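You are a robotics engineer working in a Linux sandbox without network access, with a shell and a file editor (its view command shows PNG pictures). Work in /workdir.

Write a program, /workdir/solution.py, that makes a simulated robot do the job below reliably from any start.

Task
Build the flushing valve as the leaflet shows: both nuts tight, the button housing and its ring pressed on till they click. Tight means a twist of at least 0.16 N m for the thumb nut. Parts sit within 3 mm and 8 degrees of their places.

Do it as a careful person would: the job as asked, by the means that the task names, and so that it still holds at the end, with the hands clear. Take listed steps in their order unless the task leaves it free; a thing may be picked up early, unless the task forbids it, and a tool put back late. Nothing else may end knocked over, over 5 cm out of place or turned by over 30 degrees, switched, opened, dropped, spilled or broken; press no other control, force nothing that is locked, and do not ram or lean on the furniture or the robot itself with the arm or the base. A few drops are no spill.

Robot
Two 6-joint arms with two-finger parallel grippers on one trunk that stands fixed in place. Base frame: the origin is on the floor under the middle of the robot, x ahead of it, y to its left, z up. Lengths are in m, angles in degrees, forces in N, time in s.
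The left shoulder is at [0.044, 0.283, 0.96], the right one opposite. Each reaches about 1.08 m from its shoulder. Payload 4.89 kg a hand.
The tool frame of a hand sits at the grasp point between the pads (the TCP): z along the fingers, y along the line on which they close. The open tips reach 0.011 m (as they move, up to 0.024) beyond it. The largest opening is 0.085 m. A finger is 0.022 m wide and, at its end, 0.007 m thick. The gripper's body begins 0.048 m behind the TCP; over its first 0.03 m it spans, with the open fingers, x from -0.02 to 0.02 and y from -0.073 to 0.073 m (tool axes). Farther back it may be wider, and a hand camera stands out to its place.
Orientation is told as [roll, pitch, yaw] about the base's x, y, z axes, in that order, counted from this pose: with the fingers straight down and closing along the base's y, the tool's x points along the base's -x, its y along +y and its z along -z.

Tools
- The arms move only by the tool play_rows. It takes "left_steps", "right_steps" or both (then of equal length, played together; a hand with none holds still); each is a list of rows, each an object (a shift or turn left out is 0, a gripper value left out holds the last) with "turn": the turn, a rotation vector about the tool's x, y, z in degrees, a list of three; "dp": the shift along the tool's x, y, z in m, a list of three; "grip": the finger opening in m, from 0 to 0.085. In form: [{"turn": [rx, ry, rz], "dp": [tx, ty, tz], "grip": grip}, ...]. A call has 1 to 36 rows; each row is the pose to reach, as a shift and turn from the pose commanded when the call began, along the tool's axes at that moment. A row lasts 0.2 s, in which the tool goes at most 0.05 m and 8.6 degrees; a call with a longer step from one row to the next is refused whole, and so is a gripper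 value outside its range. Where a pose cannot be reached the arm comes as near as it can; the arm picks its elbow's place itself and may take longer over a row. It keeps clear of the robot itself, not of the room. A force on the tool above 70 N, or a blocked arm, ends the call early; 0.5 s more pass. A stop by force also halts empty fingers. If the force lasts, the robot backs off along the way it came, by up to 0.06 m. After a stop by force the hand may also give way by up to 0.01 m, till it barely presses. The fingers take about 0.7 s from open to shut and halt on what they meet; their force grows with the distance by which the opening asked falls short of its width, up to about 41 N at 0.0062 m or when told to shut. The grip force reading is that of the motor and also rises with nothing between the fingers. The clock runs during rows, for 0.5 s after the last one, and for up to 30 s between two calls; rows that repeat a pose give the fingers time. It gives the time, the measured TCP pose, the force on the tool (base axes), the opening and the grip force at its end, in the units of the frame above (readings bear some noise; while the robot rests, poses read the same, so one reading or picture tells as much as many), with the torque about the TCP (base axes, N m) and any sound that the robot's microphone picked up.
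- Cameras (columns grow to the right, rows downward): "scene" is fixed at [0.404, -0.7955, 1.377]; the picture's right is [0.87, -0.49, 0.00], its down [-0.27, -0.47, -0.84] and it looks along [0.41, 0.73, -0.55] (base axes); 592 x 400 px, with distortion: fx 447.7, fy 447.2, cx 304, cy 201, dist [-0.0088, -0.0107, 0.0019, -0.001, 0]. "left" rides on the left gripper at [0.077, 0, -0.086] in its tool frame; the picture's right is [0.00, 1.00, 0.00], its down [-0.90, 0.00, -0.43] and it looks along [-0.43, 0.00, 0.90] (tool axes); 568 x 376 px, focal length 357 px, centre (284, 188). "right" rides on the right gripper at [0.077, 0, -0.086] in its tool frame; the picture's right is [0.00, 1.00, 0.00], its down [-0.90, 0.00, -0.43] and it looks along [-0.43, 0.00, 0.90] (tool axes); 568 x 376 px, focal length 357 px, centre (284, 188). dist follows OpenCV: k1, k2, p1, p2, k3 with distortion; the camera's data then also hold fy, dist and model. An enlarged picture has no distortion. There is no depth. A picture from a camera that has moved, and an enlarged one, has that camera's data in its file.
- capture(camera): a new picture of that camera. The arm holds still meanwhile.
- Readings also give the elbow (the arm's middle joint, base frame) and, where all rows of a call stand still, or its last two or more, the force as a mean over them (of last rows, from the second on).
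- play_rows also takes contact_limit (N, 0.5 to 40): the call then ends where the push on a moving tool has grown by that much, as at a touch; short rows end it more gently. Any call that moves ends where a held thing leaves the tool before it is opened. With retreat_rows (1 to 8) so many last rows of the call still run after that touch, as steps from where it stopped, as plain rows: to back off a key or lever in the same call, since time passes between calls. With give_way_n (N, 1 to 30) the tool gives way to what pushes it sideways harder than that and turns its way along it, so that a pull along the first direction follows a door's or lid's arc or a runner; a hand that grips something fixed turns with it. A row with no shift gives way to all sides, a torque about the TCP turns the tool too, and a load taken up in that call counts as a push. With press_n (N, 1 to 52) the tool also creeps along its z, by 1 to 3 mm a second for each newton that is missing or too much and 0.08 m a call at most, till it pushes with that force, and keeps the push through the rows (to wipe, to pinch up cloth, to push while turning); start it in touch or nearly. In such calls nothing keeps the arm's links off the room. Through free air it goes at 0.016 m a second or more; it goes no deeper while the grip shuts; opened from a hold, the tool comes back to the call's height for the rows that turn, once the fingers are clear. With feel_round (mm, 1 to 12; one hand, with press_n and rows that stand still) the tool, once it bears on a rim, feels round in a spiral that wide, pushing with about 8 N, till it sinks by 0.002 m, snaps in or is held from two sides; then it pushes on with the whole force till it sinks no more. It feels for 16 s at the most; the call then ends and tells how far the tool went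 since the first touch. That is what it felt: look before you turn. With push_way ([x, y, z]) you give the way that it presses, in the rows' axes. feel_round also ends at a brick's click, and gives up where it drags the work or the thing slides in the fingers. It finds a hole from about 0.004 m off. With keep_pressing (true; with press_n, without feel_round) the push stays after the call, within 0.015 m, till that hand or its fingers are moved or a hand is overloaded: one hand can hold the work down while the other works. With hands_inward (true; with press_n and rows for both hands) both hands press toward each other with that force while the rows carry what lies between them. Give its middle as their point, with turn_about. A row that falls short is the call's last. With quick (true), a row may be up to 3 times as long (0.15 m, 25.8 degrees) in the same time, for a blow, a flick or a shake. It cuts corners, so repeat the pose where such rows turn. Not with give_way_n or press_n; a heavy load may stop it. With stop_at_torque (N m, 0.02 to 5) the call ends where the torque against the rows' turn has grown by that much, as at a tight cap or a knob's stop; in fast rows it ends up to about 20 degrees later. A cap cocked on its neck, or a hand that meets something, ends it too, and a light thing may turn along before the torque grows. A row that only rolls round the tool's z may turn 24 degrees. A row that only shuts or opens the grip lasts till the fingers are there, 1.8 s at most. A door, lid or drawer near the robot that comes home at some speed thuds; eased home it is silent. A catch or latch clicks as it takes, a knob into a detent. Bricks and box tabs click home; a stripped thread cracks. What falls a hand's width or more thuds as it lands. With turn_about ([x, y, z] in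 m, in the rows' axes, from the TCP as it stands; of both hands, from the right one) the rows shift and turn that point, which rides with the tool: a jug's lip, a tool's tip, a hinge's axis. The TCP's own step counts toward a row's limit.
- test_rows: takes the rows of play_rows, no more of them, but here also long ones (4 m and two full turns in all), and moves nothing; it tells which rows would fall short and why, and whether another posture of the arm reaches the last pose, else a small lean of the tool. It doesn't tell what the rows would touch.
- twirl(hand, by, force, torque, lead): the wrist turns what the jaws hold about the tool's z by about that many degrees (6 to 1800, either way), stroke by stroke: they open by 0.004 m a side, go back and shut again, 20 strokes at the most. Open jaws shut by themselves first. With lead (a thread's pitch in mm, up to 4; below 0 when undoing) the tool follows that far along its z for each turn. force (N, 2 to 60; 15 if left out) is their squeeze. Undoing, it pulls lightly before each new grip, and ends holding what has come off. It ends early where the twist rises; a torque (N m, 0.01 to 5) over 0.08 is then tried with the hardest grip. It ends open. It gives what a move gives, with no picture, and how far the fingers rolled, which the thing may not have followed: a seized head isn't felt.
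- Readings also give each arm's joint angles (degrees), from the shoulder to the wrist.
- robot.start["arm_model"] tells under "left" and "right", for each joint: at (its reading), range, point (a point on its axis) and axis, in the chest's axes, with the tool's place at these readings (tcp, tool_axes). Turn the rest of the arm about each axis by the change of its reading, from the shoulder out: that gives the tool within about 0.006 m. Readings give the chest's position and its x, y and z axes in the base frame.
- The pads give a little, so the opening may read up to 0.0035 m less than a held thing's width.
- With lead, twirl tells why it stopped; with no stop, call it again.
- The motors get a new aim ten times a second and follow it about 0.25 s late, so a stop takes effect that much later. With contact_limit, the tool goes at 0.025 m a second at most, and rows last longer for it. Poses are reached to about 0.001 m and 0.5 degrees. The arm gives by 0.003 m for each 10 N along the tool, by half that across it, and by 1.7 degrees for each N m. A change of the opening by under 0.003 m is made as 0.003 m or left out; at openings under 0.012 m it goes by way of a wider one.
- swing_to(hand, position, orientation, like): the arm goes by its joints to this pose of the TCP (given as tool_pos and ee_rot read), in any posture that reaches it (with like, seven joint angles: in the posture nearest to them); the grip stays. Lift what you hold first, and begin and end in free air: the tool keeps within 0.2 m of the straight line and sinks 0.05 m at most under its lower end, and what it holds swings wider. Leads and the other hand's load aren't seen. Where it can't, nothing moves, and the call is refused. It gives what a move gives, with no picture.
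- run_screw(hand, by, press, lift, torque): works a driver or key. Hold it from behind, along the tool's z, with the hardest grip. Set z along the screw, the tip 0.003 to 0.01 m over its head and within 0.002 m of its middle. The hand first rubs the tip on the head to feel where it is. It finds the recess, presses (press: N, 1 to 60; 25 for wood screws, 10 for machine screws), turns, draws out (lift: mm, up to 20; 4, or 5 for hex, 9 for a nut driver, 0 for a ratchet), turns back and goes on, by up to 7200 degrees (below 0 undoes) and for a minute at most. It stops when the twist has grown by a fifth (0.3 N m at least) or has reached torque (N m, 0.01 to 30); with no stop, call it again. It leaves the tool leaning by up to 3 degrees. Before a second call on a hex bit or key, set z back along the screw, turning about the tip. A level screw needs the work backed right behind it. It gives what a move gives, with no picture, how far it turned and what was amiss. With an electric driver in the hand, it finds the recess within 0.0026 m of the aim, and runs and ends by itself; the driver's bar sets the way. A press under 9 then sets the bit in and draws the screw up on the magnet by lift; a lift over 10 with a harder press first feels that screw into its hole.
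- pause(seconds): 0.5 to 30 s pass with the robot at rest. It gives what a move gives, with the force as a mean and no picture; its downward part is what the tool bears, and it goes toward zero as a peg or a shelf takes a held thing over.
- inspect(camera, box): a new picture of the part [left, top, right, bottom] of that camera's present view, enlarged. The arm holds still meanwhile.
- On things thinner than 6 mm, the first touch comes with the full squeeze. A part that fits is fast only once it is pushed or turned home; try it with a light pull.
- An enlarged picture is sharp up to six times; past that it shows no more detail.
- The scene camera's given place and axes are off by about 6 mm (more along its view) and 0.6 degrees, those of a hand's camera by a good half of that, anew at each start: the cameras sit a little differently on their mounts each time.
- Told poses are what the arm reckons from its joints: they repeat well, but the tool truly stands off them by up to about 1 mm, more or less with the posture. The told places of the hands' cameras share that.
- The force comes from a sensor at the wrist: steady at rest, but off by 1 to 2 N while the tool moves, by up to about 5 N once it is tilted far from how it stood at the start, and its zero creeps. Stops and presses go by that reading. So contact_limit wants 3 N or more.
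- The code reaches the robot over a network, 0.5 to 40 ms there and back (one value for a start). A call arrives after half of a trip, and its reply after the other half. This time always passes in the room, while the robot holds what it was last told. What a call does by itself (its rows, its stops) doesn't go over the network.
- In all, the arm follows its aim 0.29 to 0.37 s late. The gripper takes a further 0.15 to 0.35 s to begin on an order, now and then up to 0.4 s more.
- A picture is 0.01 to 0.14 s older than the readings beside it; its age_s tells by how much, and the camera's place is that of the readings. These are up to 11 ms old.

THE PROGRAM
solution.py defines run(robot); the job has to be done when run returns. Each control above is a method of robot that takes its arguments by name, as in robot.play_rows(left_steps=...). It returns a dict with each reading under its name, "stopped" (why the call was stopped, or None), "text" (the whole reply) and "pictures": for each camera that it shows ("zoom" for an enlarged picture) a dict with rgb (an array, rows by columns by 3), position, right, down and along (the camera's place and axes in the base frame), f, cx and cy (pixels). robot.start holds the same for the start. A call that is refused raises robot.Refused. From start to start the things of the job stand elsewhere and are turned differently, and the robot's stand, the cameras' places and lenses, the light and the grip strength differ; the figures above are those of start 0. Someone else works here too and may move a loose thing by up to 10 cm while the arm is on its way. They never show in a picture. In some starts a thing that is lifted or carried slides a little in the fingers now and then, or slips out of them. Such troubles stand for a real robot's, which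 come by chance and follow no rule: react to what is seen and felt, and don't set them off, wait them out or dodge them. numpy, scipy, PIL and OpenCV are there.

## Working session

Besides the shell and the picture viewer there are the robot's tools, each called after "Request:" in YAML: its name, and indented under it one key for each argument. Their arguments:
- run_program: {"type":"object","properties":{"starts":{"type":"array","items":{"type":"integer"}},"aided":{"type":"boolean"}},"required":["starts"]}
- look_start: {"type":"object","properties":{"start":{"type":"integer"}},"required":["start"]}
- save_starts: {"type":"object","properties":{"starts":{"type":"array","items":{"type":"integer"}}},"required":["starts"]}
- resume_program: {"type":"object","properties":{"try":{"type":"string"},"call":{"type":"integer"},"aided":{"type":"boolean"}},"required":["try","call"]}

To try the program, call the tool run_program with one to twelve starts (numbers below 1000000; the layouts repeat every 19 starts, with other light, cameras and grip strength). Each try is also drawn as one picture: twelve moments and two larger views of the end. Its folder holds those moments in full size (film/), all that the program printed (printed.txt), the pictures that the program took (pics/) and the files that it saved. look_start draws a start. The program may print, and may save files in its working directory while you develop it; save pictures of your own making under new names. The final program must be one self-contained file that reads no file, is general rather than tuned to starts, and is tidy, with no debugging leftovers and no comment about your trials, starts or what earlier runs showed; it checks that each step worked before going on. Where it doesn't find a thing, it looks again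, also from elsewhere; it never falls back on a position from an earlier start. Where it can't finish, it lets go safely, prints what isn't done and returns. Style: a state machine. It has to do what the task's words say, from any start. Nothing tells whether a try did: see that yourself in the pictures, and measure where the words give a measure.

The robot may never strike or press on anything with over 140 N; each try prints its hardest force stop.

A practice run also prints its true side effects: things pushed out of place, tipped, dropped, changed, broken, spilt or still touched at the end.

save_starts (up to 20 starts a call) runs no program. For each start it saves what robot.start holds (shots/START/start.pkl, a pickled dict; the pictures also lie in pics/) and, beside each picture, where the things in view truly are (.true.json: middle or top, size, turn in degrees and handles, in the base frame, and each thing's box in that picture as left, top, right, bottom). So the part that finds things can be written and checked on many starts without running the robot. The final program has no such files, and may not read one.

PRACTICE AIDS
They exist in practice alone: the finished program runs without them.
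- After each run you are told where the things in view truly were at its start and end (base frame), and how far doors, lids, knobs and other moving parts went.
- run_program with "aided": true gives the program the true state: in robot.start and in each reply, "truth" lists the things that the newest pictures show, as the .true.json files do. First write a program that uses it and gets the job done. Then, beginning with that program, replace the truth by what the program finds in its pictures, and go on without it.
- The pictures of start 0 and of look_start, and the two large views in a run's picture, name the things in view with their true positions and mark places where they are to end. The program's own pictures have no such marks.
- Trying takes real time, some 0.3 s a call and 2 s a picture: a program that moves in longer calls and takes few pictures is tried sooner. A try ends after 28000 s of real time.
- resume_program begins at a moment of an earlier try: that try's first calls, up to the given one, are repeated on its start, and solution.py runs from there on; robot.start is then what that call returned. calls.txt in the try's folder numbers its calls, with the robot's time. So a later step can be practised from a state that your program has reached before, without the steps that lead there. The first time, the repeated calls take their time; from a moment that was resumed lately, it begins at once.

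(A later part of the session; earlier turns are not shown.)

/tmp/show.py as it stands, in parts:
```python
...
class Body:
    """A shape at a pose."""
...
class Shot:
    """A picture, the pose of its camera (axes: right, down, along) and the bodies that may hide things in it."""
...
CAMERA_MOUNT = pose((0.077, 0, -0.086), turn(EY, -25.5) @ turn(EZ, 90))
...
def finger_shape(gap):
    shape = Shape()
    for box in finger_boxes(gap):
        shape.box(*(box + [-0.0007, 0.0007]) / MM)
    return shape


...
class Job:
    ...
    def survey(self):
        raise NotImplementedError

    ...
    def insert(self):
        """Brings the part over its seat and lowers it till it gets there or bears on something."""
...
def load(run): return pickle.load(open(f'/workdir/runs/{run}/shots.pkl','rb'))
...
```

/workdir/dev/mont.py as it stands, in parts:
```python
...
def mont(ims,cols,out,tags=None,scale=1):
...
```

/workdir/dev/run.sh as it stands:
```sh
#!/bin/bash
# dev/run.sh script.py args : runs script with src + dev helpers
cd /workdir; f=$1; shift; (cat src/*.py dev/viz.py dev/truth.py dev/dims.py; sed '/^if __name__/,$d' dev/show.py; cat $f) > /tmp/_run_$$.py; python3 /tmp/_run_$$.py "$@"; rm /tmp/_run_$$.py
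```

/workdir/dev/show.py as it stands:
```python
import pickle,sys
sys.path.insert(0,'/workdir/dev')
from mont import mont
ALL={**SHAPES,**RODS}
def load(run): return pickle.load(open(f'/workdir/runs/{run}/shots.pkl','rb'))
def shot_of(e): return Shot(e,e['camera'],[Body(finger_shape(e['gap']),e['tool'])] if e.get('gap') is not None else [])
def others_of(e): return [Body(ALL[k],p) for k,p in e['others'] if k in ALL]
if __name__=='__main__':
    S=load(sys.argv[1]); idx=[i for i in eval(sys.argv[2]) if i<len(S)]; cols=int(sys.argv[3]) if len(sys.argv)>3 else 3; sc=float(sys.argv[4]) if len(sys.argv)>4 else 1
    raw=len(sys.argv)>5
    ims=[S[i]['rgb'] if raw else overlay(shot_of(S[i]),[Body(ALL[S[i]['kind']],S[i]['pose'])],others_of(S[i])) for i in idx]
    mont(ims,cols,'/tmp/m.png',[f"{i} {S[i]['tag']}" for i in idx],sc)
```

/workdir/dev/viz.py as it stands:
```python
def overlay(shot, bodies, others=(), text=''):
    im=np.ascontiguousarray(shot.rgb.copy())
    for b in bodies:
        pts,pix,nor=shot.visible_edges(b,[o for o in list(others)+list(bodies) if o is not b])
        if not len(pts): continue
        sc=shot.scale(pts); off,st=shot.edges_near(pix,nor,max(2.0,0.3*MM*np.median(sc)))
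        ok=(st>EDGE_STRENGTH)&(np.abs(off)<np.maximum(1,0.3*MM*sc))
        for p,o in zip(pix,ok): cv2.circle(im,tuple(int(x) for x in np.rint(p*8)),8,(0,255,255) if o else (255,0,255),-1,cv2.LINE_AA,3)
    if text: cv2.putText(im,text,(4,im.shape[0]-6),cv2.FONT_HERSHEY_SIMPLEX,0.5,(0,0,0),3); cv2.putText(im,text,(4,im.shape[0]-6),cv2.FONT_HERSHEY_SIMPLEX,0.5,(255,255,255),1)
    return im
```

View /workdir/runs/003_start0/leaflet0.png

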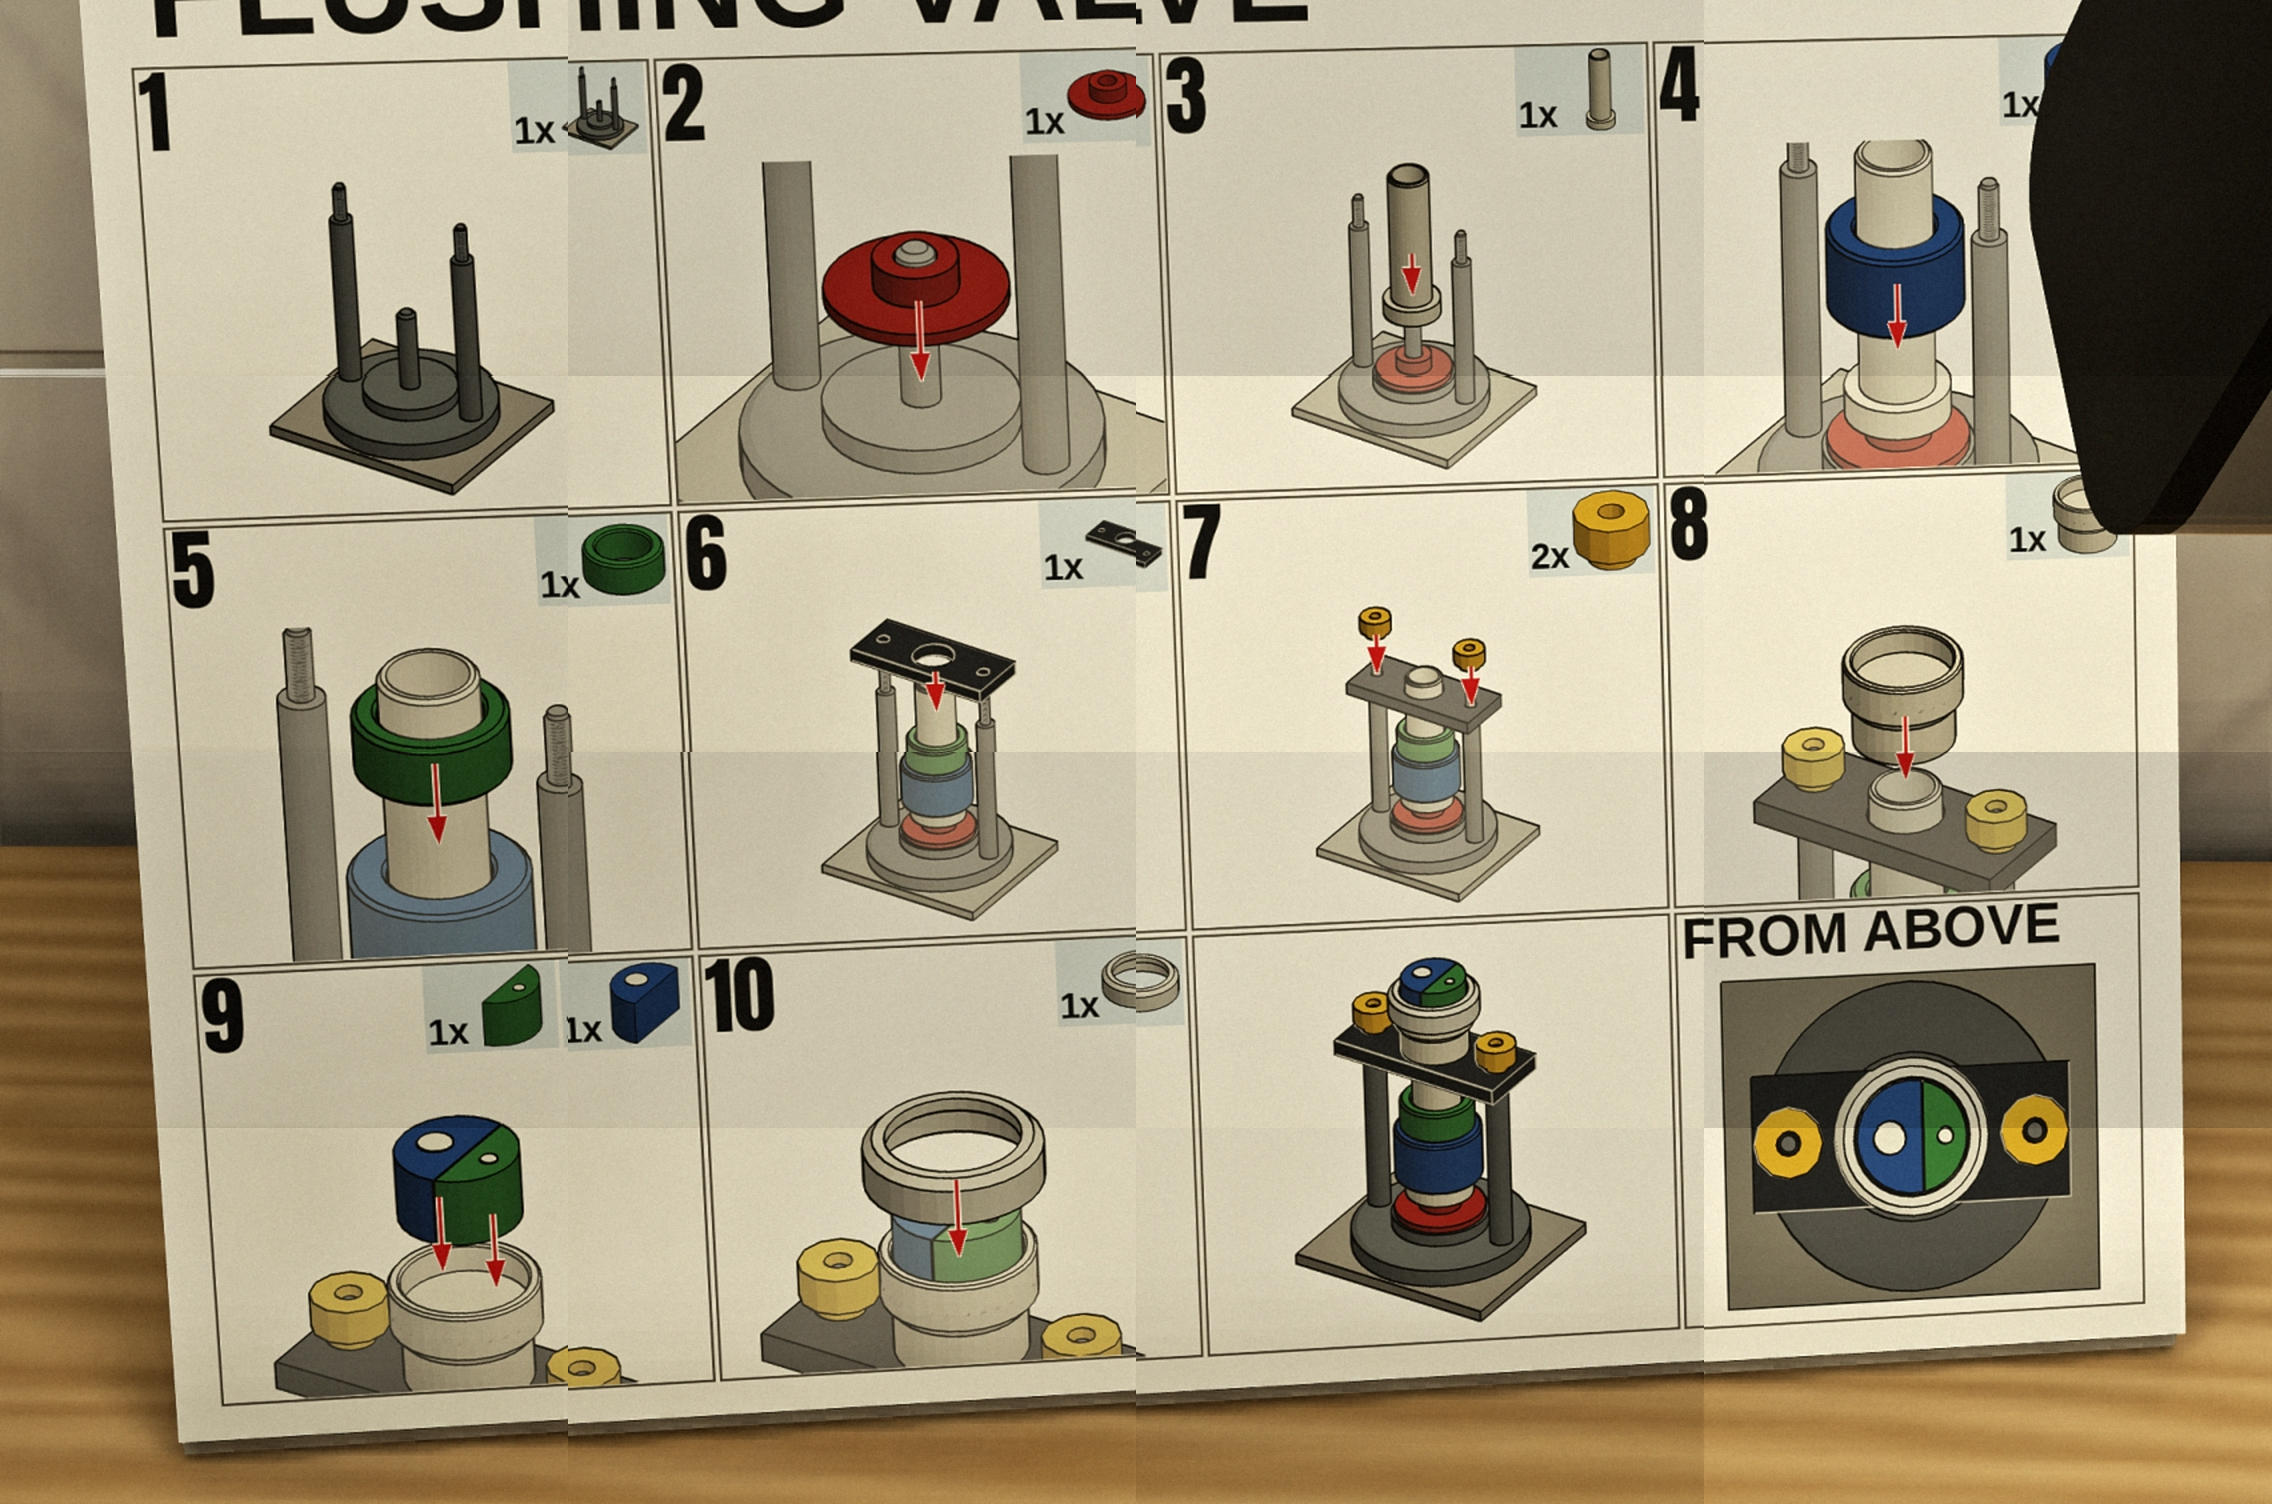

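```bash
cd /workdir; cat dev/mont.py; python3 - <<'E'
import sys; sys.path.insert(0,'dev')
from mont import mont
import pickle,json,glob,numpy as np
ims=[];tags=[]
for k in range(19):
    s=pickle.load(open(f'shots/{k}/start.pkl','rb')); ims.append(s['pictures']['scene']['rgb']); tags.append(str(k))
    seen={}
    for f in glob.glob(f'shots/{k}/pics/*.true.json'):
        for t in json.load(open(f))['things']: seen[t['name']]=t
    b=seen['flushing valve base']; print(k,'base',np.round(b['centre'],3),b['yaw'],[ (n,np.round(t['centre'],2).tolist(),t['yaw'],t.get('size')) for n,t in seen.items() if 'leaf' in n or n not in ("flushing valve base","valve seal","overflow pipe","large float","small float","valve bridge","large button","small button","thumb nut","button housing","button ring")])
mont(ims,5,'/tmp/m.png',tags,0.66)
E
```

```text
import sys,pickle
from PIL import Image, ImageDraw
def mont(ims,cols,out,tags=None,scale=1):
    w=max(i.shape[1] for i in ims); h=max(i.shape[0] for i in ims)
    rows=(len(ims)+cols-1)//cols
    W=Image.new('RGB',(w*cols,h*rows)); D=ImageDraw.Draw(W)
    for k,i in enumerate(ims):
        W.paste(Image.fromarray(i),((k%cols)*w,(k//cols)*h))
        if tags: D.text(((k%cols)*w+3,(k//cols)*h+3),str(tags[k]),fill=(255,0,255))
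    if scale!=1: W=W.resize((int(W.width*scale),int(W.height*scale)),Image.LANCZOS)
    W.save(out)
if __name__=='__main__':
    S=pickle.load(open(sys.argv[1],'rb'))
    idx=eval(sys.argv[2]) if len(sys.argv)>2 else range(len(S))
    idx=[i for i in idx if i<len(S)]
    mont([S[i]['rgb'] for i in idx],int(sys.argv[3]) if len(sys.argv)>3 else 3,sys.argv[4] if len(sys.argv)>4 else '/tmp/m.png',[f"{i} {S[i].get('tag')}" for i in idx],float(sys.argv[5]) if len(sys.argv)>5 else 1)
0 base [0.895 0.195 0.819] -33.0 []
1 base [ 0.811 -0.158  0.819] 103.0 []
2 base [ 0.946 -0.035  0.819] 95.0 []
3 base [ 0.822 -0.119  0.819] 113.0 []
4 base [ 0.944 -0.124  0.819] 152.0 []
5 base [ 0.905 -0.267  0.819] -99.0 []
6 base [ 0.83  -0.088  0.819] 6.0 []
7 base [ 0.902 -0.069  0.819] -33.0 []
8 base [0.887 0.035 0.819] 98.0 []
9 base [ 0.862 -0.182  0.819] 79.0 []
10 base [ 0.71  -0.13   0.819] -134.0 []
11 base [0.865 0.032 0.819] 172.0 []
12 base [0.71  0.022 0.819] 4.0 []
13 base [ 0.801 -0.089  0.819] 168.0 []
14 base [0.89  0.034 0.819] 157.0 []
15 base [0.845 0.132 0.819] -88.0 []
16 base [ 0.907 -0.134  0.819] 169.0 []
17 base [ 0.938 -0.162  0.819] 121.0 []
18 base [ 0.914 -0.045  0.819] 9.0 []
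```

View /tmp/m.png

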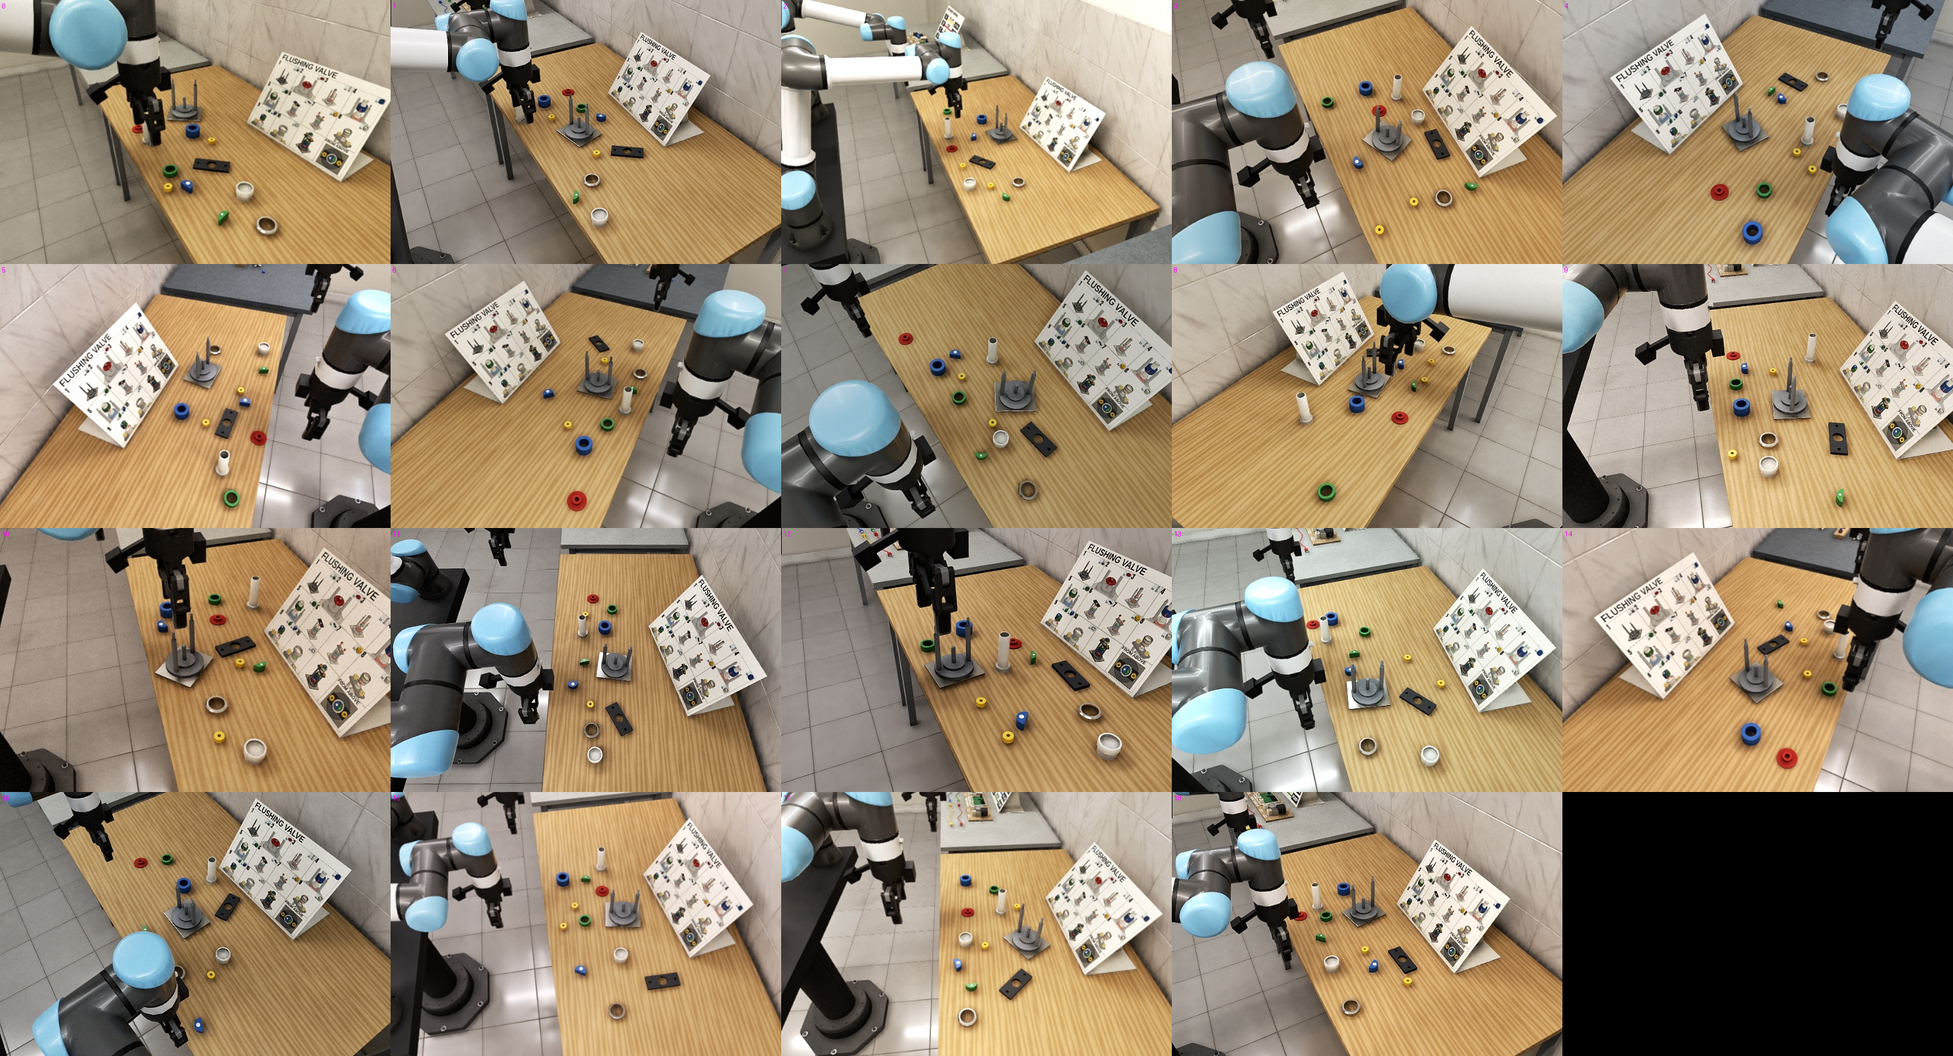

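```bash
cd /workdir; cat dev/e7.py; cat > dev/s0.py <<'E'
def survey_sets():
    out={}
    for k in (13,15):
        S=pickle.load(open(f'/workdir/runs/008_start{k}/survey.pkl','rb')); out[k]=(S,None)
    for k in (0,3,4,9,12,17):
        D=pickle.load(open(f'/workdir/runs/013_start{k}/survey2.pkl','rb')); out[k]=(D['survey'],D['truth'])
    return out
def wide_shot(e): return Shot(e,e['tool']@CAMERA_MOUNT,[Body(finger_shape(e['gap']),e['tool'])])
E
cat dev/s0.py - > /tmp/s1.py <<'E'
ims=[];tags=[]
for k,(S,T) in survey_sets().items():
    for i in (2,):
        e=S[i]; sh=wide_shot(e); rgb=cv2.GaussianBlur(e['rgb'].astype(np.float32),(0,0),1.0)+8
        u=np.log(rgb[...,0]/rgb[...,1]); v=np.log(rgb[...,1]/rgb[...,2])
        w=(u>0.03)&(v>0.2)
        u0,v0=np.median(u[w]),np.median(v[w])
        print(k,i,np.round(e['tool'][:3,3],2),'u',np.round(np.percentile(u[w],[1,10,50,90,99]),2),'v',np.round(np.percentile(v[w],[1,10,50,90,99]),2),'G',np.percentile(rgb[...,1][w],[1,50,99]).round())
        g=lambda a:np.repeat(np.clip(a,0,255).astype(np.uint8)[...,None],3,2)
        ims+=[e['rgb'],g(v/v0*110)]; tags+=[k,'v']
mont(ims,4,'/tmp/m.png',tags,0.85)
E
dev/run.sh /tmp/s1.py
```

```text
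def run(robot):
    _JOB[0]=job=Dev(robot); job.survey(); b=job.bench; out=[]; fing=[]
    def rec(a,s): return dict(rgb=s.rgb,f=s.f,cx=s.centre[0]+.5,cy=s.centre[1]+.5,tool=a.tool,gap=a.gap,side=a.side,camera=s.camera)
    for a in job.arms:
        for n,(x,y) in enumerate(((0.62,0.45),(0.80,0.45),(0.80,0.14),(0.62,0.14))):
            job.travel(a,pose((x,y*a.sign,1.10),DOWN),gap=OPEN); a.pause(); out.append(rec(a,a.capture()))
            if n==2:
                a.grip(0.03); a.pause(); fing.append(rec(a,a.zoom(apply(a.tool,box_corners(finger_boxes(a.gap)[[0,3]])),0.008)))
        spots=[s for s in b.table.spots(np.array([0.75,0.3*a.sign,0.74]),0.4,0.06) if min(distance_from(footprint(p.outline),s[None]) for p in b.parts())>0.075 and a.distance_to(s)<0.85]
        for gap in (0.03,0.07) if spots else ():
            job.travel(a,pose(spots[0]+0.035*EZ,DOWN),gap=gap); a.pause(1)
            a.move(shifted(a.tool,-0.03*EZ),shift=0.001,contact_limit=4); a.pause()
            say('touch',a.side,round(a.gap/MM,1),'tcp over table',round((a.tool[2,3]-0.74)/MM,2),'formula',round(finger_tip(a.gap)/MM,2),a.force)
    _pk.dump(dict(survey=out,fingers=fing,truth=robot.start['truth']),open('survey2.pkl','wb'))
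13 2 [0.8  0.14 1.1 ] u [0.09 0.11 0.14 0.18 0.22] v [0.23 0.29 0.36 0.42 0.48] G [ 32. 190. 223.]
15 2 [0.8  0.14 1.1 ] u [0.15 0.2  0.23 0.27 0.3 ] v [0.22 0.36 0.42 0.47 0.53] G [ 24. 135. 167.]
0 2 [0.8  0.14 1.1 ] u [0.12 0.16 0.21 0.25 0.29] v [0.25 0.39 0.46 0.52 0.57] G [ 21. 154. 193.]
3 2 [0.8  0.14 1.1 ] u [0.14 0.21 0.27 0.34 0.42] v [0.21 0.4  0.51 0.57 0.63] G [ 18. 143. 182.]
4 2 [0.8  0.14 1.1 ] u [0.11 0.13 0.18 0.22 0.26] v [0.23 0.28 0.35 0.4  0.45] G [ 49. 145. 182.]
9 2 [0.8  0.14 1.1 ] u [0.12 0.13 0.17 0.22 0.31] v [0.22 0.3  0.39 0.45 0.51] G [ 31. 192. 219.]
12 2 [0.8  0.14 1.1 ] u [0.23 0.29 0.34 0.39 0.47] v [0.22 0.39 0.46 0.52 0.58] G [ 20. 128. 164.]
17 2 [0.8  0.14 1.1 ] u [0.17 0.19 0.25 0.32 0.98] v [0.21 0.36 0.45 0.51 0.59] G [ 25. 162. 198.]
```

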